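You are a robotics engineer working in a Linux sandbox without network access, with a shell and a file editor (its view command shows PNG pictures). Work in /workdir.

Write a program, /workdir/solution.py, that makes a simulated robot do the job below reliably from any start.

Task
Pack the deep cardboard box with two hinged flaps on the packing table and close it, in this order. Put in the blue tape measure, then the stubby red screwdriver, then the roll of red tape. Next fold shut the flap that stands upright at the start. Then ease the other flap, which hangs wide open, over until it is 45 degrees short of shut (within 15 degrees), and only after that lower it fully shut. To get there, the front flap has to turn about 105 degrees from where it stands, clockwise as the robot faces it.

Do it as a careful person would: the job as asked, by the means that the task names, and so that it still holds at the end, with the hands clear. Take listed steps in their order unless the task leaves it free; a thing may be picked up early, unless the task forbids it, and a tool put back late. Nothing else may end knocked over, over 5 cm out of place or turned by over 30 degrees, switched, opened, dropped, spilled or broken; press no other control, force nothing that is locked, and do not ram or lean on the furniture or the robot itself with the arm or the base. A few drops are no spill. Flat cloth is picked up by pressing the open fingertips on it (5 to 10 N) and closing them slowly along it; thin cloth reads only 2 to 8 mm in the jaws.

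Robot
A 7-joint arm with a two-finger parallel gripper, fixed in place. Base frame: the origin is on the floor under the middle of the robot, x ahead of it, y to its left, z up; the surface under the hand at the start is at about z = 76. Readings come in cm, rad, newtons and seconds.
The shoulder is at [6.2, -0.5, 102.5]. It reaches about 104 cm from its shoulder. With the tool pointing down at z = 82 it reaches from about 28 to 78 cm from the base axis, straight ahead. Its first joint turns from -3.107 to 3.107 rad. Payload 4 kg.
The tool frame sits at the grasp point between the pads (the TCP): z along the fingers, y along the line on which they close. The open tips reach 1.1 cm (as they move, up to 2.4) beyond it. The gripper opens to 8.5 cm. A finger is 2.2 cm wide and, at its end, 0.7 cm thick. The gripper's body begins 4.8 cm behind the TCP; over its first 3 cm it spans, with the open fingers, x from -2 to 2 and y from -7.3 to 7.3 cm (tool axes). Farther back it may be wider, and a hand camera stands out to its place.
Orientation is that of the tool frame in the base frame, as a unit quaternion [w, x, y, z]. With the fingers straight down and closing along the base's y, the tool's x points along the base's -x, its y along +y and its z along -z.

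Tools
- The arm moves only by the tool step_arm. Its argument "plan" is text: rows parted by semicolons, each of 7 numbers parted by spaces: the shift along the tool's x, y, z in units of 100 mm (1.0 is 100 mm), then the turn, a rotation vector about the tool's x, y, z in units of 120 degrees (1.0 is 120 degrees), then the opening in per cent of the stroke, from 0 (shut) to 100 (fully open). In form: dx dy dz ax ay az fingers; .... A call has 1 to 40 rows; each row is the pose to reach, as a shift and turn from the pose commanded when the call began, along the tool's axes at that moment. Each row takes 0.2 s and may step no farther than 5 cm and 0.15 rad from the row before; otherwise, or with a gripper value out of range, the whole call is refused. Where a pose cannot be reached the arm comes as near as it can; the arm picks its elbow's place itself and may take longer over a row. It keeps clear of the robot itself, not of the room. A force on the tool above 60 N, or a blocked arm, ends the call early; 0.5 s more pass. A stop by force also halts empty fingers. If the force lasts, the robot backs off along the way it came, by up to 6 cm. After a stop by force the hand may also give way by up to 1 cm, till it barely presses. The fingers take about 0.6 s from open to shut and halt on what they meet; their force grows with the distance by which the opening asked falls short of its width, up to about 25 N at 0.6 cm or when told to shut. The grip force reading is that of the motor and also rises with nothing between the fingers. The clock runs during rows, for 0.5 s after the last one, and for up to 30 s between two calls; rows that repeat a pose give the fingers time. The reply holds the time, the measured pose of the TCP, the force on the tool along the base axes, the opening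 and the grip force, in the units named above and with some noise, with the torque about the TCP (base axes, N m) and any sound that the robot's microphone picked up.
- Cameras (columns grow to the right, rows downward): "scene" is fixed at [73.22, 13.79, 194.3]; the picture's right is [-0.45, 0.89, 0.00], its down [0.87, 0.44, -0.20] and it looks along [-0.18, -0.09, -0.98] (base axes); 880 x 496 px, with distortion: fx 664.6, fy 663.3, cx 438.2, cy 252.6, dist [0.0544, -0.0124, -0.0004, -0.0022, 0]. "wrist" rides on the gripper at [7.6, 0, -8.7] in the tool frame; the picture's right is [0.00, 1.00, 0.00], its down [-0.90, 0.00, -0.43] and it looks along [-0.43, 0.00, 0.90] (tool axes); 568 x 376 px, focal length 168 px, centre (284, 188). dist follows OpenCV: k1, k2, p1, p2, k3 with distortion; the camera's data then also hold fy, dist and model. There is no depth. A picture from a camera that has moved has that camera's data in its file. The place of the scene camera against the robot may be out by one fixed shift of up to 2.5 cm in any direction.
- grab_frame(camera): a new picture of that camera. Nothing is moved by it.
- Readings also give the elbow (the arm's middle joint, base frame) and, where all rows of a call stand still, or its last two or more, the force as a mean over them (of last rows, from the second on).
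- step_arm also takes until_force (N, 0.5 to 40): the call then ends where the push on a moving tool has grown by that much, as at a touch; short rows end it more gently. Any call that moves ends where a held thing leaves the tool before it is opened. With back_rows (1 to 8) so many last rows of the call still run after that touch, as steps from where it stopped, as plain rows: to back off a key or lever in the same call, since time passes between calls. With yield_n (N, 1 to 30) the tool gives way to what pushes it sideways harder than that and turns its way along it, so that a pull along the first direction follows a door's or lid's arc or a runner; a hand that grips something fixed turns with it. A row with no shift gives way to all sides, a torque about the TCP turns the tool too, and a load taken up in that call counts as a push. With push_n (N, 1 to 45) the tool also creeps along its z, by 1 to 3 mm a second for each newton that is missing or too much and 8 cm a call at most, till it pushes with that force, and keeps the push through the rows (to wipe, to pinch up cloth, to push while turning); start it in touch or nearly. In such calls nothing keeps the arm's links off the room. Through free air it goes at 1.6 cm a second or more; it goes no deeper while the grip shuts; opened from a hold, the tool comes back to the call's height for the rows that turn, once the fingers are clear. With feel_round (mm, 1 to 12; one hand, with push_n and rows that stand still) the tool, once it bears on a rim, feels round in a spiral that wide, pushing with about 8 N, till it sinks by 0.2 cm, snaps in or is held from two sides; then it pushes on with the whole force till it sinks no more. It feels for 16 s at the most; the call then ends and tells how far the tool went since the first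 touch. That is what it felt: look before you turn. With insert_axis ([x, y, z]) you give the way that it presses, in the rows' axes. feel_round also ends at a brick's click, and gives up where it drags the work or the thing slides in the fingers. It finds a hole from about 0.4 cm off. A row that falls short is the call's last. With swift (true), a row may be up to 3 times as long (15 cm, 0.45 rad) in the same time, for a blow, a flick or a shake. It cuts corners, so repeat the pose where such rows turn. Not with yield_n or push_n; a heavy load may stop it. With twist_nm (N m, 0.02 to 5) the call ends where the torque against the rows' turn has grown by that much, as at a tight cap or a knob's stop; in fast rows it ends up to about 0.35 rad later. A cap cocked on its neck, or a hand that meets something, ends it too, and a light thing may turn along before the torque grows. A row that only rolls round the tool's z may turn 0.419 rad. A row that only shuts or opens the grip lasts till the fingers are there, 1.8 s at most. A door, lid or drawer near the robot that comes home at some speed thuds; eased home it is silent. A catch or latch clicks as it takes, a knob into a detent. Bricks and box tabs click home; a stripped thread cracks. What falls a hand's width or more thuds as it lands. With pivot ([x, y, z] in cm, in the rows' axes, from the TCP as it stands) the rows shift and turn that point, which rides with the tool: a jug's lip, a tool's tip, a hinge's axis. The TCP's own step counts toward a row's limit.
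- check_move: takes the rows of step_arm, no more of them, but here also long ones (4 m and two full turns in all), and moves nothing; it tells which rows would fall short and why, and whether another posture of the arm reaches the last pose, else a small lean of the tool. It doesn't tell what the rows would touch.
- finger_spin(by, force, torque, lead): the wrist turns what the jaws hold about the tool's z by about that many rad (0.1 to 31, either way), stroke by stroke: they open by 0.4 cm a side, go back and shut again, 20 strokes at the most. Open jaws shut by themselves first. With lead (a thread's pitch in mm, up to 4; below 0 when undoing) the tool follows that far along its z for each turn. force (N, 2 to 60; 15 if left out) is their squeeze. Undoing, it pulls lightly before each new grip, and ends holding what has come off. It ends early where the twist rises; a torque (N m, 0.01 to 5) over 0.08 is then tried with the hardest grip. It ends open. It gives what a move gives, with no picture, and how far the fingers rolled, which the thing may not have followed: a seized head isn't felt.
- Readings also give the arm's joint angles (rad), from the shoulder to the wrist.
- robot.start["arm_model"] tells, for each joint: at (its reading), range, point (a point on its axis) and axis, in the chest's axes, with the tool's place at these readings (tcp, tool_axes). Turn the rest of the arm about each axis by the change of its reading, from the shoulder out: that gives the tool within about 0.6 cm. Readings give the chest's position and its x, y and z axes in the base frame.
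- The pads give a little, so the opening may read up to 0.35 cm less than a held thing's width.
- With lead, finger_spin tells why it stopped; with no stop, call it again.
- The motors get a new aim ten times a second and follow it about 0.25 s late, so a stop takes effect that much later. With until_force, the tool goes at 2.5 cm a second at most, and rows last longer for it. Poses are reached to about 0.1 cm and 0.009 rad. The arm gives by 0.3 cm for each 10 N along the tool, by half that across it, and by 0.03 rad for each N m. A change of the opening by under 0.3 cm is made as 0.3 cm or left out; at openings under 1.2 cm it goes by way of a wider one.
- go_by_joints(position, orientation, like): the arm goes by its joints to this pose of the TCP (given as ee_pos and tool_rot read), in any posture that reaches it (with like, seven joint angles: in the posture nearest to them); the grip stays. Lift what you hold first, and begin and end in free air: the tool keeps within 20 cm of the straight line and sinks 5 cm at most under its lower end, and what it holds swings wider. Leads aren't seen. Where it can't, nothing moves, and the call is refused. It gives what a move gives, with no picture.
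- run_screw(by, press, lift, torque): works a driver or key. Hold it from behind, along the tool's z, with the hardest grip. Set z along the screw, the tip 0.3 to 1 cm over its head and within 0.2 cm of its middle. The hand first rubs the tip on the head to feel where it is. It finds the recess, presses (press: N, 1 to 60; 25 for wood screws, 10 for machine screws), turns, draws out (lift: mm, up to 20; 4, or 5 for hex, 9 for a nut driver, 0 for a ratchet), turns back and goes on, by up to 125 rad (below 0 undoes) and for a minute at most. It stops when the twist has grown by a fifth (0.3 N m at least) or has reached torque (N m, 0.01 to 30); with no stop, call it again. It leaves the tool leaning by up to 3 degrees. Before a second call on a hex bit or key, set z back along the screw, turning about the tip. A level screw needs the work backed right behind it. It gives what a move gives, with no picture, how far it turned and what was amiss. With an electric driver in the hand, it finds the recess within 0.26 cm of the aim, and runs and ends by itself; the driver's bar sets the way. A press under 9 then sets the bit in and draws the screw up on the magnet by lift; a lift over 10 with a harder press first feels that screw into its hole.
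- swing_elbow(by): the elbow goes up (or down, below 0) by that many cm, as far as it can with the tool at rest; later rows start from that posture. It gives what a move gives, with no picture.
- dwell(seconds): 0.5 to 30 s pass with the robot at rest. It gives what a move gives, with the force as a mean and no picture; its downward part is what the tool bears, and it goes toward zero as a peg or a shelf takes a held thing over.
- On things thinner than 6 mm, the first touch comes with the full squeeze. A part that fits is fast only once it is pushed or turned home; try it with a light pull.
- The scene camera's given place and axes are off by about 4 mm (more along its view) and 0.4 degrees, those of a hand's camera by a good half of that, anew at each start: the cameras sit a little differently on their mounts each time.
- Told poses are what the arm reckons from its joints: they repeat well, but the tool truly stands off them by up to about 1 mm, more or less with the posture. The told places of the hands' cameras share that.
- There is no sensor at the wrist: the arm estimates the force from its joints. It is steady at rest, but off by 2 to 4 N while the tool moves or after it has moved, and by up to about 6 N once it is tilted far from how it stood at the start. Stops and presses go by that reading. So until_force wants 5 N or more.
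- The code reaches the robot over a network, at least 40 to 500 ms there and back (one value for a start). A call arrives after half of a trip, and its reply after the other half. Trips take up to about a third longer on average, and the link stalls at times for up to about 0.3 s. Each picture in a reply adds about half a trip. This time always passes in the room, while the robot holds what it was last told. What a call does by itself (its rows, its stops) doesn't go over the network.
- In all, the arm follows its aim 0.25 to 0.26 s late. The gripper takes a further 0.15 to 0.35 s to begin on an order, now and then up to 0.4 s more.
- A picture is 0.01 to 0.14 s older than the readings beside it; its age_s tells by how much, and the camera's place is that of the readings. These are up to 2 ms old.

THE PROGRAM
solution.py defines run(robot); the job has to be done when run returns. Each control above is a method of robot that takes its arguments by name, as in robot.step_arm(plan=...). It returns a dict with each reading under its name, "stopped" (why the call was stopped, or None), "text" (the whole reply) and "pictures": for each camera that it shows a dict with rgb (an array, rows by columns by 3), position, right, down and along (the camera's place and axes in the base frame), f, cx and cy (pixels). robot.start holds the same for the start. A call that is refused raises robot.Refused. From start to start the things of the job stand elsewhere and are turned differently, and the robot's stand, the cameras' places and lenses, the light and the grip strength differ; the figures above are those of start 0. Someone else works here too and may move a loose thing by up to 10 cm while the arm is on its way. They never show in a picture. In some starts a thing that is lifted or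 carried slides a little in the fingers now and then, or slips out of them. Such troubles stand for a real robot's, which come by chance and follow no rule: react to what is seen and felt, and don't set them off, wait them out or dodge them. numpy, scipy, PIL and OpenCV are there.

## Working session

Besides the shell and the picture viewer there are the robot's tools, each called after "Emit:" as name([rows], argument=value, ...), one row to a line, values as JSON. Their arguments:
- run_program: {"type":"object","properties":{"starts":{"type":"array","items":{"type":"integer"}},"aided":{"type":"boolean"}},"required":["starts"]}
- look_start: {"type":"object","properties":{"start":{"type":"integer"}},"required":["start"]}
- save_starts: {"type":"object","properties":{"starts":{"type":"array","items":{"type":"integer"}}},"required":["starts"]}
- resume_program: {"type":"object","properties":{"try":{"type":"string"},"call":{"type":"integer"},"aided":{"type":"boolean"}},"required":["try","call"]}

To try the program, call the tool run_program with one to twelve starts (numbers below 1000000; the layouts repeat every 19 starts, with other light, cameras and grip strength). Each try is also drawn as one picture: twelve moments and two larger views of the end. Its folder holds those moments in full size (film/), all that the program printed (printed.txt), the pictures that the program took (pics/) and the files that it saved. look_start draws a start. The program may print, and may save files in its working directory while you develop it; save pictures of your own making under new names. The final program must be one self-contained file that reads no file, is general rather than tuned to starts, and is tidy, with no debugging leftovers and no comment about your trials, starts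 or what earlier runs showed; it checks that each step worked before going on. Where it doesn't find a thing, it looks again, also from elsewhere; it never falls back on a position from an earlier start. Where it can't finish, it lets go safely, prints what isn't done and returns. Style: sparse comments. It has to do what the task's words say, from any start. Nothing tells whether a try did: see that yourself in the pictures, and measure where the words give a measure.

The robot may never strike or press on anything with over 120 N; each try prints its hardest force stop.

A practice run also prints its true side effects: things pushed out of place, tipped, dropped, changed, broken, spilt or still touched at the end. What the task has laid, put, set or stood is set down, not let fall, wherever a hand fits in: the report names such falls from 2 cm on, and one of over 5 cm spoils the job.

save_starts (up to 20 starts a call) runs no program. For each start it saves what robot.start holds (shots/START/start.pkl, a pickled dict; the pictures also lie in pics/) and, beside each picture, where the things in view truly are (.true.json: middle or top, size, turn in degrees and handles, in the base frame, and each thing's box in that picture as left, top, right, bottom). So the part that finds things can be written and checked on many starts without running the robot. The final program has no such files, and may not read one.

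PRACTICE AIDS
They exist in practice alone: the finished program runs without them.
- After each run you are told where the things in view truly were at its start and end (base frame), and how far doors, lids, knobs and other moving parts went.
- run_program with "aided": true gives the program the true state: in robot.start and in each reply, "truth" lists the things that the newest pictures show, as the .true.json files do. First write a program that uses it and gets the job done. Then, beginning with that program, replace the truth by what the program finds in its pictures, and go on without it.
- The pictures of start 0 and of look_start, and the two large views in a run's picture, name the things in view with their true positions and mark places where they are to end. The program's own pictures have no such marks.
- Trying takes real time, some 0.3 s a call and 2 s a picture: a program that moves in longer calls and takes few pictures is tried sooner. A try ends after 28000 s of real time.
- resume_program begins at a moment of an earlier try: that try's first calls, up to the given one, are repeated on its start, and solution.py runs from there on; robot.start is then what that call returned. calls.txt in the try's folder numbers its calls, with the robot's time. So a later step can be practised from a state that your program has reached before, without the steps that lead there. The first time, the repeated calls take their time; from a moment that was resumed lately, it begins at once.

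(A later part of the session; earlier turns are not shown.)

```bash
cd /workdir/dev; ls; wc -l src/*.py; cat mk.sh; grep -n "search_box\|survey err\|flap_angle" ../runs/035_start136/dev.txt | head -50
```

```text
T029.txt
a1.py
a2.py
a3.py
a4.py
aided1.py
an2.py
d1.py
d10.py
d11.py
d12.py
d13.py
d14.py
d2.py
d3.py
d4.py
d5.py
d6.py
d7.py
d8.py
d9.py
devlog.py
flapchk.py
follow_snip.py
inj_drop_box.py
inj_drop_lift.py
inj_far.py
inj_measure_only.py
inj_tray.py
inj_wall.py
kin0.py
lib.py
margins.py
mk.sh
sheet.py
sheet2.py
sheet3.py
sheets
show.sh
src
src_v1
src_v2
src_v3
src_v4
t_113.py
t_113b.py
t_box.py
t_box2.py
t_chk.py
t_far.py
t_far2.py
t_flap.py
t_flap2.py
t_flip.py
t_held.py
t_in.py
t_in2.py
t_land.py
t_low.py
t_plan.py
t_push.py
t_push2.py
t_sweep.py
t_thing.py
t_thing2.py
t_tray.py
t_tray2.py
t_wall.py
tray0.py
tune.py
util.py
   58 src/p0_head.py
  311 src/p1_arm.py
  239 src/p2_plan.py
  339 src/p3_see.py
  119 src/p4_move.py
  316 src/p5_job.py
 1382 total
#!/bin/bash
cd /workdir/dev
if [ "$1" = final ]; then cat src/p*.py > ../solution.py; else cat src/p*.py devlog.py > ../solution.py; fi
python -c "compile(open('/workdir/solution.py').read(),'s','exec')"
3:search_box 0.57 err [-1.74 -1.69] -0.0deg
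8:search_box 0.63 err [-7.97  0.42] 179.9deg
17:survey err [-7.97  0.42] 179.9deg shift [0. 0. 0.]
57:search_box 0.34 err [ 0.42 -0.04] 179.5deg
61:search_box 0.40 err [-1.84 -1.71] -179.6deg
63:search_box 0.55 err [-0.32  0.65] -178.6deg
66:search_box 0.38 err [0.9  0.18] -179.6deg
127:search_box 0.42 err [0.56 0.14] -179.5deg
182:search_box 0.41 err [0.62 0.21] -179.4deg
211:search_box 0.49 err [0.77 0.19] 179.7deg
213:flap_angle 0 true [90.0, 150.5]
235:search_box 0.53 err [0.39 0.18] 179.5deg
237:flap_angle 45 true [43.5, 150.8]
250:search_box 0.40 err [-1.39  0.12] 179.6deg
252:flap_angle 1 true [0.3, 150.9]
```

```bash
cd /workdir/dev; cat src/p0_head.py src/p1*.py
```

```text
"""Pack three things into a deep two-flap box, then fold its flaps shut. Units: cm, rad, N."""
from collections import namedtuple
from contextlib import suppress
from dataclasses import dataclass, replace
from functools import cached_property, partial
from itertools import cycle

import cv2
import numpy as np
from scipy.sparse.csgraph import dijkstra
from scipy.spatial.transform import Rotation

UP = np.array([0.0, 0.0, 1.0])
TABLE = 76.0
RIM = TABLE + 27.0
BOX_HALF = np.array([20.0, 10.45])
TRAY_HALF = np.array([19.25, 19.25, 3.6])
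WALL = 0.4
HINGE = 19.8
FLAP_LENGTH = 19.1
BACK, FRONT = -1, 1
FULL_OPEN = 8.5
CAMERA_AT = np.array([7.6, 0.0, -8.7])


class Trouble(Exception):
    """A step of the job could not be done."""


def unit(v):
    return v / np.maximum(np.linalg.norm(v, axis=-1, keepdims=True), 1e-9)


def skew(v):
    return np.cross(np.eye(3), v[..., None, :])


def heading(angle):
    return np.array([np.cos(angle), np.sin(angle), 0.0])


def level_axes(yaw):
    return np.column_stack([heading(yaw), heading(yaw + np.pi / 2), UP])


def beyond(value, low, high):
    return value - np.clip(value, low, high)


def columns(*parts):
    return np.stack(np.broadcast_arrays(*parts), -1)


def tool_pose(reply):
    w, x, y, z = reply["tool_rot"]
    return np.array(reply["ee_pos"], float), Rotation.from_quat([x, y, z, w]).as_matrix()


# ---------------------------------------------------------------- the arm and the room

# A block in the room; the parts of the robot named in `spare` are allowed to touch it.
Solid = namedtuple("Solid", "centre axes half spare", defaults=[()])
Posture = namedtuple("Posture", "turns points axes tcp tool")
UPPER_ARM, HAND, FINGER, TIP, LOAD = range(5)
STAND = [Solid(np.array([0.0, 5.0, 37.0]), np.eye(3), np.array([17.0, 19.0, 37.5])),
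         Solid(np.array([6.0, 0.0, 91.0]), np.eye(3), np.array([5.0, 6.0, 16.0]), (UPPER_ARM,)),
         Solid(np.array([-8.0, 18.0, 125.0]), np.eye(3), np.array([4.0, 4.0, 55.0])),
         Solid(np.array([-6.0, 18.0, 170.0]), np.eye(3), np.array([10.0, 10.0, 12.0]))]


def tip_depth(opening):
    """How far the fingertips reach beyond the TCP."""
    return np.sqrt(5.7 ** 2 - (opening / 2 - 0.5) ** 2) - 3.2


def hand_balls(opening):
    """Balls (x, y, z, radius, part) that cover the gripper, in the tool frame."""
    balls = [(0, 0, z, 3.8, HAND) for z in (-20, -18, -16, -14, -12.5)]
    balls += [(0, y, -7.0, 2.2, HAND) for y in (-1.8, 1.8)]
    balls += [(-4.2, y, z, 1.5, HAND) for y in (-0.8, 0.8) for z in (-11.2, -9.3)]
    balls += [(6.4, y, -15.0, 1.5, HAND) for y in (-3.4, -1.1, 1.1, 3.4)]
    balls += [(4.4, y, -15.0, 1.5, HAND) for y in (-3.0, 3.0)]
    balls += [(8.2, 0, -10.0, 2.1, HAND), (5.2, 0, -11.0, 1.0, HAND)]
    tip = tip_depth(opening)
    swing = 0.61 - np.arcsin((opening / 2 - 0.5) / 5.7)
    knuckle = np.array([2.8 + 3.15 * np.cos(swing), -8.7 + 3.15 * np.sin(swing)])
    joint = np.array([opening / 2 + 2.3, tip - 5.1])
    inner = np.array([opening / 2 + 1.1, tip - 5.0])
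    for side in (-1, 1):
        for y, z in (knuckle, (knuckle + joint) / 2, joint, inner, (inner + [1.3, -8.0]) / 2):
            balls += [(x, side * y, z, 1.05, HAND) for x in (-0.95, 0.95)]
        y = side * (opening / 2 + 0.35)
        balls += [(0, y + side * 0.3, tip - 3.8, 1.3, FINGER)]
        balls += [(x, y, tip - back, 0.6, TIP) for x in (-0.6, 0.6) for back in (0.55, 2.0)]
    return balls


class Arm:
    """Kinematics, a ball model of the links, and planning among solids."""

    def __init__(self, start):
        model = start["arm_model"]
        chest, origin = np.array(start["chest axes"]), np.array(start["chest position"])
        self.at = np.array(model["at"])
        self.axis = unit(np.array(model["axis"]) @ chest)
        self.point = np.array(model["point"]) @ chest + origin
        self.tcp = np.array(model["tcp"]) @ chest + origin
        self.tool = Rotation.from_matrix((np.array(model["tool_axes"]) @ chest).T).as_matrix()
        self.low, self.high = np.array(model["range"]).T + np.array([[0.07], [-0.07]])
        self.cross = skew(self.axis)
        self.random = np.random.default_rng(0)
        self.set_hand(FULL_OPEN)

    def set_hand(self, opening, load=()):
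        """Rebuild the ball model for this opening and these balls of a held thing."""
        p, a = self.point, self.axis
        rows = [(2, p[1] + t * (p[3] - p[1]), 5.4, UPPER_ARM) for t in np.linspace(0.25, 0.9, 6)]
        rows += [(3, p[3] + s * a[3], 4.9, UPPER_ARM) for s in (-2.2, 2.2)]
        rows += [(3, p[3] + t * (p[4] - p[3]), r, HAND) for t, r in
                 ((0.2, 5.6), (0.37, 4.9), (0.54, 4.3), (0.7, 3.9), (0.85, 3.7), (1.0, 3.7))]
        for link, way in ((4, unit(p[4] - p[5])), (5, unit(p[6] - p[5]))):
            rows += [(link, p[5] + 8.0 * way, 3.7, HAND)]
            rows += [(link, p[5] + far * way + side * wide * a[5], 3.7, HAND)
                     for far, wide in ((5.5, 0.7), (2.8, 1.3)) for side in (-1, 1)]
        rows += [(5, p[5] + s * a[5], 3.7, HAND) for s in (-1.6, 1.6)]
        for *xyz, radius, part in hand_balls(opening) + [(*ball, LOAD) for ball in load]:
            rows.append((6, self.tcp + self.tool @ xyz, radius, part))
        self.link, centres, self.radius, self.part = (np.array(c) for c in zip(*rows))
        self.offsets = [centres[self.link == i] - p[i] for i in range(7)]

    def posture(self, q):
        turn, point = np.eye(3), np.broadcast_to(self.point[0], q.shape[:-1] + (3,))
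        ends = np.vstack([self.point[1:], self.tcp])
        turns, points = [], []
        for i, k in enumerate(self.cross):
            angle = (q[..., i] - self.at[i])[..., None, None]
            turn = turn @ (np.eye(3) + np.sin(angle) * k + (1 - np.cos(angle)) * (k @ k))
            turns.append(turn)
            points.append(point)
            point = point + turn @ (ends[i] - self.point[i])
        axes = np.stack([t @ a for t, a in zip(turns, self.axis)], -2)
        return Posture(turns, np.stack(points, -2), axes, point, turn @ self.tool)

    def balls(self, posture):
        return np.concatenate([posture.points[..., i, None, :] + self.offsets[i] @ turn.swapaxes(-1, -2)
                               for i, turn in enumerate(posture.turns)], -2)

    def gaps(self, balls, solids, with_way=False):
        """Each ball's distance to the nearest solid, and the way in which it grows."""
        gap, way = np.full(balls.shape[:-1], 99.0), np.zeros(balls.shape)
        for solid in solids:
            local = (balls - solid.centre[..., None, :]) @ solid.axes
            excess = np.abs(local) - solid.half
            out = np.maximum(excess, 0)
            most = np.maximum(np.maximum(excess[..., 0], excess[..., 1]), excess[..., 2])
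            far = np.sqrt(np.einsum("...i,...i", out, out)) + np.minimum(most, 0) - self.radius
            for part in solid.spare:
                far[..., self.part == part] = 99.0
            nearer = far < gap
            gap = np.where(nearer, far, gap)
            if with_way:
                out = (out + 1e-6 * (excess == most[..., None])) * np.sign(local)
                way = np.where(nearer[..., None], out @ solid.axes.swapaxes(-1, -2), way)
        return (gap, unit(way)) if with_way else gap

    def clearance(self, q, solids):
        return self.gaps(self.balls(self.posture(q)), solids).min(-1)

    @staticmethod
    def jacobian(posture):
        return np.concatenate([np.cross(posture.axes, posture.tcp[..., None, :] - posture.points), posture.axes], -1)

    def knot_terms(self, q, now, task, solids, margin):
        """Residuals and their derivatives at each knot: the task, nearness to solids, joint comfort."""
        jac, tiny = self.jacobian(now), 1e-4
        miss = task(now.tcp, now.tool)
        nudged = task(now.tcp + tiny * np.moveaxis(jac[..., :3], -2, 0),
                      now.tool + tiny * skew(np.moveaxis(now.axes, -2, 0)) @ now.tool)
        terms = [(miss, np.moveaxis(nudged - miss, 0, -1) / tiny)]
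        if solids:
            balls = self.balls(now)
            gap, way = self.gaps(balls, solids, with_way=True)
            near = np.maximum(1 - gap / margin, 0)
            slope = (np.cross(balls, way) @ now.axes.swapaxes(-1, -2)
                     - way @ np.cross(now.axes, now.points).swapaxes(-1, -2))
            slope *= np.arange(7) <= self.link[:, None]
            bent = np.minimum(near, 1.5)
            terms.append((3 * bent * (2 * near - bent), -6 / margin * bent[..., None] * slope))
        over = beyond(q, self.low + 0.2, self.high - 0.12)
        ease = np.array([0, 0, 0.2, 0, 0.1, 0, 0.03])
        terms += [(6 * over, 6 * (over != 0)[..., None] * np.eye(7)),
                  (ease * q, np.broadcast_to(np.diag(ease), q.shape + (7,)))]
        return np.concatenate([t[0] for t in terms], -1), np.concatenate([t[1] for t in terms], -2)

    def linearise(self, q, task, solids, margin):
        count, knots = q.shape[:2]
        now = self.posture(q)
        miss, slope = self.knot_terms(q, now, task, solids, margin)
        cost = (miss ** 2).sum((1, 2))
        grad = np.einsum("bnm,bnmj->bnj", miss, slope)
        hess = np.zeros((count, knots, knots, 7, 7))
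        k = np.arange(knots)
        hess[:, k, k] = slope.swapaxes(-1, -2) @ slope
        if knots > 1:
            # step_arm adds no motion along the null space of the Jacobian, so a path must not need any
            null = np.linalg.svd(self.jacobian(self.posture((q[:, 1:] + q[:, :-1]) / 2)))[0][..., -1]
            weight = 6.0 * np.eye(7) + 2000 * null[..., :, None] * null[..., None, :]
            step = np.diff(q, axis=1)
            pull = (weight @ step[..., None])[..., 0]
            cost += (pull * step).sum((1, 2))
            grad[:, 1:] += pull
            grad[:, :-1] -= pull
            hess[:, k[1:], k[1:]] += weight
            hess[:, k[:-1], k[:-1]] += weight
            hess[:, k[1:], k[:-1]] -= weight
            hess[:, k[:-1], k[1:]] -= weight
        return cost, grad.reshape(count, -1), hess.swapaxes(2, 3).reshape(count, 7 * knots, -1)

    def optimise(self, q, task, solids, margin=3.0, rounds=20):
        """Improve a batch of joint paths (paths, knots, 7) by damped least squares."""
        q = q.copy()
        cost, grad, hess = self.linearise(q, task, solids, margin)
        damping = np.full(len(q), 10.0)
        for _ in range(rounds):
            stiff = hess + damping[:, None, None] * np.eye(hess.shape[-1])
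            step = np.linalg.solve(stiff, -grad[..., None]).reshape(q.shape)
            step *= np.minimum(1, 0.5 / (np.abs(step).max((1, 2), keepdims=True) + 1e-9))
            moved = np.clip(q + step, np.minimum(self.low, q), np.maximum(self.high, q))
            new = self.linearise(moved, task, solids, margin)
            better = new[0] < cost
            for old, value in zip((q, cost, grad, hess), (moved, *new)):
                old[better] = value[better]
            damping = np.where(better, damping / 4, damping * 6)
        return q, cost

    def postures_for(self, task, solids, near, keep, margin=3.0, seeds=40):
        """A few unlike postures that meet a task close to the point `near`, best first."""
        q = self.random.normal([0, 0.6, 0, 1.2, 0, 1.0, 0], [0.4, 0.3, 0.4, 0.4, 0.7, 0.6, 0], (seeds, 1, 7))
        q[..., 0] += np.arctan2(near[1], near[0] - self.point[0, 0])
        q[:, 0, 6] = np.linspace(-2.8, 2.8, seeds)
        q, _ = self.optimise(np.clip(q, self.low, self.high), task, [], rounds=12)
        q, cost = self.optimise(q, task, solids, margin, rounds=25)
        picks = []
        for i in np.argsort(cost):
            if len(picks) < keep and all(np.abs(q[i] - q[j]).max() > 0.5 for j in picks):
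                picks.append(i)
        return q[picks]

    def grow(self, q, knots, stage, margin=3.0):
        """Draw single postures out into paths; stage(s) gives the task and solids, s of the way out."""
        q = np.repeat(q, knots, axis=1)
        for share in np.linspace(0, 1, 8)[1:-1]:
            q, _ = self.optimise(q, *stage(share), margin, rounds=5)
        return self.optimise(q, *stage(1.0), margin, rounds=25)

    def route(self, start, goal, solids, margin):
        """Joint waypoints from start to goal that keep clear of the solids, or None."""
        def gaps(q):
            balls = self.balls(self.posture(q))
            return columns(*(self.gaps(balls, [solid]).min(-1) for solid in solids))

        def clear(a, b):
            """Near its ends, the route may be as close to a solid as they are."""
            q = np.linspace(a, b, int(np.abs(b - a) @ [40, 40, 25, 25, 14, 14, 5]) + 3)
            away = np.linalg.norm(q[:, None] - ends, axis=-1, keepdims=True)
            return np.all(gaps(q) >= np.minimum(margin, (end_gaps - 0.3 + 4 * away).min(1)))

        ends = np.array([start, goal])
        end_gaps = gaps(ends)
        if clear(start, goal):
            return ends
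        for spread in (0.3, 0.5, 0.8):
            share = np.clip(self.random.uniform(-0.4, 1.4, (500, 1)), 0, 1)
            nodes = start + share * (goal - start) + self.random.normal(
                size=(500, 7)) * self.random.uniform(0.2, 1, (500, 1)) * spread
            nodes = np.clip(nodes, self.low + 0.05, self.high - 0.05)
            nodes = np.vstack([ends, nodes[self.clearance(nodes, solids) > margin + 1][:220]])
            tcp = self.posture(nodes).tcp
            length = (np.linalg.norm((nodes[:, None] - nodes) * [1, 1, 0.7, 0.7, 0.5, 0.5, 0.2], axis=-1)
                      + np.linalg.norm(tcp[:, None] - tcp, axis=-1) / 30) ** 1.3 + 0.1
            known = {}
            while len(known) < 400:
                far, parent = dijkstra(length, indices=1, return_predecessors=True)
                if np.isinf(far[0]):
                    break
                chain = [0]
                while chain[-1] != 1:
                    chain.append(parent[chain[-1]])
                for a, b in zip(chain, chain[1:]):
                    if (a, b) not in known:
                        known[a, b] = clear(nodes[a], nodes[b])
                    if not known[a, b]:
                        length[a, b] = length[b, a] = np.inf
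                        break
                else:
                    return nodes[chain]
        return None


@dataclass(frozen=True)
class Box:
    """The box; its long axis points from the back (upright) flap to the front flap."""
    x: float
    y: float
    yaw: float
    back: float = np.radians(90)
    front: float = np.radians(150)

    @property
    def axes(self):
        return level_axes(self.yaw)

    def place(self, local):
        return np.asarray(local, float) @ self.axes.T + [self.x, self.y, 0]

    def local(self, point):
        return (point - np.array([self.x, self.y, 0])) @ self.axes

    def holds(self, points):
        return (np.abs(self.local(points)[..., :2]) < BOX_HALF).all(-1)

    def lies_like(self, other, far, turn):
        return np.hypot(self.x - other.x, self.y - other.y) < far and np.cos(self.yaw - other.yaw) > np.cos(turn)

    def angle(self, end):
        return self.front if end == FRONT else self.back

    def with_angle(self, end, angle):
        return replace(self, **{"front" if end == FRONT else "back": angle})

    def flap_frame(self, end, angle):
        """The hinge's middle, and the axes: out along the flap, along the hinge, off its outer face."""
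        cos, sin = np.cos(angle)[..., None], np.sin(angle)[..., None]
        out, side = end * self.axes[:, 0], self.axes[:, 1]
        return self.place([end * HINGE, 0, RIM + 0.1]), columns(sin * UP - cos * out, side, sin * out + cos * UP)

    def flap(self, end, angle=None, spare=()):
        hinge, axes = self.flap_frame(end, self.angle(end) if angle is None else angle)
        return Solid(hinge + axes[..., 0] * FLAP_LENGTH / 2, axes,
                     np.array([FLAP_LENGTH / 2, BOX_HALF[1], WALL / 2]), spare)

    def block(self, spare=()):
        return Solid(self.place([0, 0, (TABLE + RIM) / 2]), self.axes, np.r_[BOX_HALF, (RIM - TABLE) / 2], spare)

    def flaps(self):
        return [self.flap(BACK), self.flap(FRONT)]

    def over_front_flap(self):
        """Where a load should not be carried."""
        centre = self.place([HINGE + FLAP_LENGTH / 2 + 1, 0, RIM + 40])
        return Solid(centre, self.axes, np.array([FLAP_LENGTH / 2, BOX_HALF[1], 40]), (UPPER_ARM, HAND, FINGER, TIP))

    def shell(self):
        return walls_of(self.block()) + self.flaps()


def walls_of(carton):
    walls = []
    for axis in (0, 1):
        half = np.where(np.arange(3) == axis, WALL / 2, carton.half)
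        shift = carton.axes[:, axis] * (carton.half[axis] - WALL / 2)
        walls += [Solid(carton.centre + side * shift, carton.axes, half) for side in (-1, 1)]
    return walls


def table_top(spare=(), raised=0.0):
    return Solid(np.array([0.0, 0.0, TABLE + raised - 20]), np.eye(3), np.array([200.0, 200.0, 20.0]), spare)
```

```bash
cd /workdir/dev; cat src/p3*.py
```

```text
# ---------------------------------------------------------------- seeing

BOX_SHOWS = 0.35  # the least edge strength at which a fit of the box is believed


def blocked(eye, points, solids):
    """Which points are hidden from the eye by the solids."""
    hidden = np.zeros(points.shape[:-1], bool)
    for solid in solids:
        start = (eye - solid.centre) @ solid.axes
        ray = (points - eye) @ solid.axes + 1e-9
        a, b = (-solid.half - start) / ray, (solid.half - start) / ray
        enter, leave = np.minimum(a, b).max(-1), np.maximum(a, b).min(-1)
        hidden |= (enter < leave) & (leave > 0) & (enter < 1 - 0.7 / np.linalg.norm(ray, axis=-1))
    return hidden


def ramp(value, low, high):
    return np.clip((value - low) / (high - low), 0, 1)


def climb(score, start, steps, rounds):
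    """Pattern search for the peak of a function that scores a batch of points."""
    best, steps = np.array(start, float), np.array(steps, float)
    moves = np.vstack([np.zeros(len(best)), np.eye(len(best)), -np.eye(len(best))])
    for _ in range(rounds):
        for _ in range(8):
            values = score(best + moves * steps)
            if values.argmax() == 0:
                break
            best += moves[values.argmax()] * steps
        steps /= 2
    return best, values.max()


class View:
    """A picture without lens distortion, with the robot's own body masked out."""

    def __init__(self, picture, arm, q, slack=0.3, shift=0.0):
        self.eye = np.array(picture["position"], float) + shift
        self.axes = np.array([picture["right"], picture["down"], picture["along"]], float)
        self.lens = np.array([[picture["f"], 0, picture["cx"] - 0.5],
                              [0, picture.get("fy", picture["f"]), picture["cy"] - 0.5], [0, 0, 1]])
        rgb = np.asarray(picture["rgb"], np.float32)
        self.size = rgb.shape[1::-1]
        inside = np.ones(rgb.shape[:2], np.float32)
        if picture.get("dist") is not None:
            rgb, inside = (cv2.undistort(a, self.lens, np.array(picture["dist"], float)) for a in (rgb, inside))
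        self.log = np.log(cv2.GaussianBlur(rgb, (0, 0), 0.7) + 8)
        coarse = np.stack(np.meshgrid(*(np.arange(1.5, n, 4) for n in self.size)), -1)
        self.rays = self.ray(coarse)
        balls = arm.balls(arm.posture(q)) - self.eye
        far, radius = np.linalg.norm(balls, axis=1), arm.radius + slack
        seen = far > radius + 2.5
        body = (self.rays @ balls[seen].T > np.sqrt(far[seen] ** 2 - radius[seen] ** 2)).any(-1)
        self.free = self.enlarge(~body) * cv2.erode(inside, np.ones((7, 7)), borderValue=0).round()
        self.slopes = {}

    def enlarge(self, coarse):
        return cv2.resize(coarse.astype(np.float32), self.size, interpolation=cv2.INTER_NEAREST)

    def ray(self, pixels):
        return unit(columns(pixels[..., 0], pixels[..., 1], 1) @ np.linalg.inv(self.lens).T @ self.axes)

    def on_level(self, rays, height):
        return self.eye + rays * ((height - self.eye[2]) / np.minimum(rays[..., 2:], -0.02))

    def project(self, points):
        p = (points - self.eye) @ (self.lens @ self.axes).T
        return np.where(p[..., 2:] > 1, p[..., :2] / np.maximum(p[..., 2:], 1), -1000)

    @staticmethod
    def sample(image, pixels):
        flat = np.clip(pixels, -1000, 3000).astype(np.float32).reshape(-1, pixels.shape[-2], 2)
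        return cv2.remap(image, flat, None, cv2.INTER_LINEAR).reshape(pixels.shape[:-1] + image.shape[2:])

    def shows(self, points, solids=()):
        return (self.sample(self.free, self.project(points)) > 0.99) & ~blocked(self.eye, points, solids)

    def edge_strength(self, points, ways, blur):
        """From 0 to 1, how clear an edge runs through each point along its way."""
        if blur not in self.slopes:
            soft = cv2.GaussianBlur(self.log, (0, 0), blur)
            self.slopes[blur] = [cv2.Sobel(soft, -1, *d) * (blur + 0.7) / 8 for d in ((1, 0), (0, 1))]
        at = self.project(points)
        run = unit(self.project(points + 0.2 * ways) - at)
        dx, dy = (self.sample(slope, at) for slope in self.slopes[blur])
        across = np.linalg.norm(dx * run[..., 1:] - dy * run[..., :1], axis=-1)
        along = np.linalg.norm(dx * run[..., :1] + dy * run[..., 1:], axis=-1)
        strength = np.maximum(across - 2 * along, 0)
        return strength / (strength + 0.08)

    @cached_property
    def colours(self):
        """How red, dark, blue and other than brown each pixel is, judged against the wood and card in view."""
        red, green, blue = np.moveaxis(self.log, -1, 0)
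        hue, warmth = red - 2 * green + blue, red - blue
        brown = (self.free > 0) & (hue < 0.25)
        brown &= warmth > np.percentile(warmth[brown], 88) - 0.25
        hue, warmth, light = (a - np.median(a[brown]) for a in (hue, warmth, green))
        reddish = ramp(hue, 0.12, 0.36) * ramp(warmth, -0.45, -0.25)
        plain = ramp(warmth, -0.14, -0.36) * (1 - reddish)
        return np.dstack([reddish, plain * ramp(light, 0.1, -0.45), ramp(warmth, -0.55, -0.8), plain])

    def brown(self):
        return 1 - self.colours[..., RED] - self.colours[..., METAL]

    def shaded_brown(self):
        brown, red = self.brown(), self.log[..., 0]
        return brown * ramp(np.percentile(red[brown * self.free > 0.5], 75) - red, -0.1, 0.9)


def edge_points(lines):
    """Points along (from, to) lines, and the way of the line at each."""
    points, ways = [], []
    for a, b in np.array(lines, float):
        count = max(int(np.linalg.norm(b - a) / 1.3), 3)
        points.append(np.linspace(a, b, count + 2)[1:-1])
        ways.append(np.tile(unit(b - a), (count, 1)))
    return np.vstack(points), np.vstack(ways)


def carton_lines(half, top):
    """Rim, corners and foot of an open carton, in its own frame."""
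    corners = np.array([(1, 1), (1, -1), (-1, -1), (-1, 1)])
    lines = []
    for a, b in zip(corners, np.roll(corners, 1, 0)):
        lines += [([*a * (half - WALL / 2), top], [*b * (half - WALL / 2), top]),
                  ([*a * half, TABLE], [*b * half, TABLE]), ([*a * half, TABLE], [*a * half, top])]
    return lines


def flap_lines(box, end, angle):
    hinge, axes = box.flap_frame(end, angle)
    a, b, c, d = (hinge + axes @ [r * FLAP_LENGTH, s * BOX_HALF[1], 0] for r, s in ((0, 1), (1, 1), (1, -1), (0, -1)))
    return [(a, b), (b, c), (c, d)]


def fit_edges(views, lines, pose, solids_at, blurs):
    """Move a wire model onto the edges in the views. A pose is x, y, z, yaw; returns it and its mean strength."""
    local, local_ways = edge_points(lines)

    def placed(poses):
        turn = Rotation.from_rotvec(poses[:, 3:] * UP).as_matrix().swapaxes(1, 2)
        return local @ turn + poses[:, None, :3], local_ways @ turn

    for blur in blurs:
        solids = solids_at(pose)
        shown = [view.shows(placed(np.array([pose]))[0][0], solids) for view in views]

        def score(poses):
            points, ways = placed(poses)
            total = sum(view.edge_strength(points, ways, blur) @ mask for view, mask in zip(views, shown))
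            return total / (np.sum(shown) + 25) - (np.abs(poses[:, 2]) > 3.5)

        pose, strength = climb(score, pose, blur * np.array([0.3, 0.3, 0.5, 0.012]), 4)
    return pose, strength


def rim_guesses(view, half, height, fill, count, solids=()):
    """Poses (x, y, 0, yaw) at which a rectangle of this size shows at this height, filled with `fill`."""
    cell, size = 0.6, 360
    long, wide = np.round(half / cell).astype(int)
    clear = view.free * view.enlarge(~blocked(view.eye, view.on_level(view.rays, TABLE), solids))
    layers = np.dstack([cv2.GaussianBlur(view.log, (0, 0), 0.8), clear])
    found = []
    for yaw in np.radians(np.arange(0, 180, 3)):
        axes = level_axes(yaw)
        corner = np.array([45.0, 0, height]) - axes @ [1, 1, 0] * cell * size / 2
        warp = view.lens @ view.axes @ columns(cell * axes[:, 0], cell * axes[:, 1], corner - view.eye)
        flat, flat_fill = (cv2.warpPerspective(a, warp, (size, size), flags=cv2.INTER_LINEAR | cv2.WARP_INVERSE_MAP)
                           for a in (layers, fill))
        depth = columns(np.arange(size), np.arange(size)[:, None], 1) @ warp[2]
        valid = cv2.erode(flat[..., 3], np.ones((3, 3))) * (depth > 5)
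        dx, dy = (np.abs(cv2.Sobel(flat[..., :3], -1, *d)) @ np.float32([1, 1, 1]) / 8 for d in ((1, 0), (0, 1)))
        total = 0
        for axis, across, along, reach, span in ((0, dy, dx, wide, (2 * long, 1)), (1, dx, dy, long, (1, 2 * wide))):
            edge = np.maximum(across - 2 * along, 0)
            edge = cv2.dilate(np.float32(valid * edge / (edge + 0.12)), np.ones((3, 3)))
            line = cv2.blur(edge, span) * max(span) / (2 * long)
            total = total + np.roll(line, reach, axis) + np.roll(line, -reach, axis)
        filled = (cv2.blur(np.float32(flat_fill * valid), (2 * long, 2 * wide))
                  / (cv2.blur(np.float32(valid), (2 * long, 2 * wide)) + 0.05))
        total = np.float32(total * filled)
        rows, cols = np.nonzero((total == cv2.dilate(total, np.ones((11, 11)))) & (total > 0.15))
        found += [(total[r, c], *(corner + axes @ [c, r, 0] * cell)[:2], 0, yaw) for r, c in zip(rows, cols)]
    picks = []
    for _, *pose in sorted(found, reverse=True):
        if all(np.hypot(pose[0] - p[0], pose[1] - p[1]) > 4 or abs(np.sin(pose[3] - p[3])) > 0.15 for p in picks):
            picks.append(pose)
        if len(picks) == count:
            break
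    return np.array(picks).reshape(-1, 4)


def fit_box(view, box, blurs=(3.0, 1.5, 0.6)):
    """The box moved onto its edges in a view, and how well it shows there."""
    def at(pose):
        return replace(box, x=pose[0], y=pose[1], yaw=pose[3])

    def solids(pose):
        return [s._replace(centre=s.centre + pose[2] * UP) for s in at(pose).shell()]

    home = at(np.zeros(4))
    lines = carton_lines(BOX_HALF, RIM) + flap_lines(home, BACK, box.back) + flap_lines(home, FRONT, box.front)
    pose, strength = fit_edges([view], lines, [box.x, box.y, 0, box.yaw], solids, blurs)
    grid = columns(*np.meshgrid(*[np.linspace(-0.8, 0.8, 5)] * 2), 0).reshape(-1, 3)
    faces = np.vstack([flap.centre + grid * flap.half @ flap.axes.T for flap in at(pose).flaps()])
    bare = view.sample(view.colours, view.project(faces))[:, DARK] * view.shows(faces)
    return at(pose), strength * (1 - bare.mean())


def refit_box(view, box):
    """The best fit near a known place."""
    starts = [box.place([along, 0, 0]) for along in (-4, -2, -0.8, 0, 0.8, 2, 4)]
    return max((fit_box(view, replace(box, x=x, y=y)) for x, y, _ in starts), key=lambda fit: fit[1])


def search_box(view, like, trust=0.0):
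    """The best fit anywhere in a view of a box with the flaps of `like`; `trust` favours fits close to it."""
    fits = [fit_box(view, replace(like, x=x, y=y, yaw=yaw + flip))
            for x, y, _, yaw in rim_guesses(view, BOX_HALF, RIM, view.shaded_brown(), 16) for flip in (0, np.pi)]
    leaders = [like] + [box for box, _ in sorted(fits, key=lambda fit: -fit[1])[:2]]
    return max((refit_box(view, replace(box, yaw=box.yaw + flip)) for box in leaders for flip in (0, np.pi)),
               key=lambda fit: fit[1] + trust * fit[0].lies_like(like, 11, 0.6))


def search_tray(views, box):
    """The walls of the shallow tray, if it is in view."""
    top, half = TABLE + 2 * TRAY_HALF[2], TRAY_HALF[:2]

    def walls(pose):
        return walls_of(Solid(np.r_[pose[:2], top - TRAY_HALF[2]], level_axes(pose[3]), TRAY_HALF))

    fits = [fit_edges(views, carton_lines(half, top), pose, lambda p: walls(p) + box.shell(), (4.0, 2.0, 1.0))
            for view in views for pose in rim_guesses(view, half, top, 1 - view.colours[..., DARK], 20, box.shell())]
    floor = columns(*np.meshgrid(*[np.linspace(2 - half[0], half[0] - 2, 9)] * 2), 0)
    fits = [(p, strength) for p, strength in fits if not box.holds(floor @ level_axes(p[3]).T + p[:3]).any()]
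    pose, strength = max(fits, key=lambda fit: fit[1], default=(None, 0))
    return walls(pose) if strength > 0.4 else []


def flap_angle(views, box, end):
    """The angle at which a flap's outline shows best; where it hardly shows, the angle it was left at."""
    angles, scores = np.radians(np.arange(0, 176, 1.0)), []
    play = columns(*np.meshgrid(*[np.linspace(-0.8, 0.8, 5)] * 2), 0).reshape(-1, 1, 3)  # each camera's own error
    for angle in angles:
        points, ways = edge_points(flap_lines(box, end, angle))
        shown = [view.shows(points, [box.block(), box.flap(-end)]) for view in views]
        total = sum((view.edge_strength(points + play, ways, 1.0) @ mask).max() for view, mask in zip(views, shown))
        scores.append((total + 3) / (np.sum(shown) + 20))
    return angles[np.argmax(scores + 0.1 * ramp(np.abs(angles - box.angle(end)), 0.4, 0))]


class Patch:
    """An evenly scaled cut-out of a view round a point, to hold drawings of a thing against."""
    SIZE, CELL = 100, 0.2

    def __init__(self, view, centre, solids):
        along = unit(centre - view.eye)
        right = unit(np.cross(view.axes[1], along))
        self.eye, self.axes = view.eye, np.array([right, np.cross(along, right), along])
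        self.focal = np.linalg.norm(centre - view.eye) / self.CELL
        steps = (np.arange(self.SIZE) - self.SIZE / 2) / self.focal
        points = view.on_level(unit(columns(steps, steps[:, None], 1) @ self.axes), centre[2])
        red, dark, blue, plain = np.moveaxis(view.sample(view.colours, view.project(points)), -1, 0)
        self.fits = np.array([red, np.maximum(dark, 0.7 * blue), np.maximum(blue, 0.4 * dark), 0.15 + 0.85 * plain,
                              1 - red - 0.8 * dark, (1 - np.maximum(red, dark)) * (1 - 0.4 * plain)])
        self.shown = view.shows(points, solids)

    def draw(self, thing):
        parts = [(colour, (points @ thing.axes.T + thing.centre - self.eye) @ self.axes.T)
                 for colour, points in thing.shape.looks]
        parts.sort(key=lambda part: -np.linalg.norm(part[1].mean(0)))
        hulls = [cv2.convexHull(np.int32(16 * (self.focal * p[:, :2] / np.maximum(p[:, 2:], 1) + self.SIZE / 2)))
                 for _, p in parts]
        paint = np.full((self.SIZE, self.SIZE), 255, np.uint8)
        cv2.polylines(paint, hulls, True, AROUND, 9, cv2.LINE_8, 4)
        for (colour, _), hull in zip(parts, hulls):
            cv2.fillConvexPoly(paint, hull, colour, cv2.LINE_8, 4)
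        return paint

    def match(self, thing):
        """From 0 to 1, how well all colours agree with the thing's; hidden parts count as doubtful."""
        paint = self.draw(thing)
        rows, cols = np.nonzero(paint < 255)
        colour, shown = paint[rows, cols], self.shown[rows, cols]
        weight = np.where(shown, 1, 0.35)
        agree = np.bincount(colour, weight * np.where(shown, self.fits[colour, rows, cols], 0.45), 6)
        area = np.bincount(colour, weight, 6) + 1e-6
        return np.exp(np.average(np.log(agree / area + 0.02), weights=np.sqrt(area)))


def fit_thing(view, shape, spot, yaws, solids):
    """The best pose of a shape with its grip near a spot, tried from these yaws, and how well it matches."""
    patch = Patch(view, spot, solids)

    def at(pose):
        return Thing(shape, spot + [*pose[:2], 0] - shape.grip * heading(pose[2]), pose[2])

    def score(poses):
        return np.array([patch.match(at(pose)) - (np.hypot(*pose[:2]) > 4) for pose in poses])

    fits = [climb(score, [0, 0, yaw], [0.8, 0.8, 0.25], 1) for yaw in (yaws if shape.ways else yaws[:1])]
    fits.sort(key=lambda fit: -fit[1])
    if fits[0][1] > 0.4:
        refine = partial(climb, score, steps=[0.4, 0.4, 0.12], rounds=4)
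        fits = [refine(pose) for pose, _ in fits[:2]]
        fits.append(refine(max(fits, key=lambda fit: fit[1])[0] + [0, 0, np.pi]))
    fits = [(at(pose), match) for pose, match in fits]
    fits = [(thing, match - 0.1 * blocked(thing.grip, thing.points(), solids).any()) for thing, match in fits]
    return max(fits, key=lambda fit: fit[1])


def depth_in_hand(view, thing, along):
    """How far a held thing shows to be shifted along the fingers."""
    patch, shifts = Patch(view, thing.grip, []), np.arange(-2, 6, 0.2)
    return max(shifts, key=lambda shift: patch.match(replace(thing, centre=thing.centre + shift * along)))


def colour_spots(view, colour, height, solids, within, count):
    """Places at this height where a thing-sized blob of a colour lies amid brown."""
    points = columns(*np.meshgrid(np.arange(-20, 115, 0.5), np.arange(-95, 95, 0.5)), height)
    shown = np.float32(view.shows(points, solids))
    colours = view.sample(view.colours, view.project(points)) * shown[..., None]
    blob = cv2.GaussianBlur(colours[..., colour], (0, 0), 3.5) - cv2.GaussianBlur(colours[..., colour], (0, 0), 9)
    blob *= cv2.GaussianBlur(shown - colours[..., METAL], (0, 0), 9)
    peaks = (blob == cv2.dilate(blob, np.ones((9, 9)))) & (blob > 0.015) & within(points)
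    return points[peaks][np.argsort(-blob[peaks])[:count]]


def search_thing(view, shapes, solids, within, slack=0.0):
    """The best match of any of these shapes at the places in a view that `within` accepts, or None."""
    fits = [fit_thing(view, shape, spot, np.arange(6) * np.pi / 3, solids) for shape in shapes
            for spot in colour_spots(view, shape.looks[0][0], TABLE + shape.half[2], solids, within, 4)]
    fits = [(thing, match) for thing, match in fits if match > thing.shape.least_match - slack]
    return max(fits, key=lambda fit: fit[1])[0] if fits else None
```

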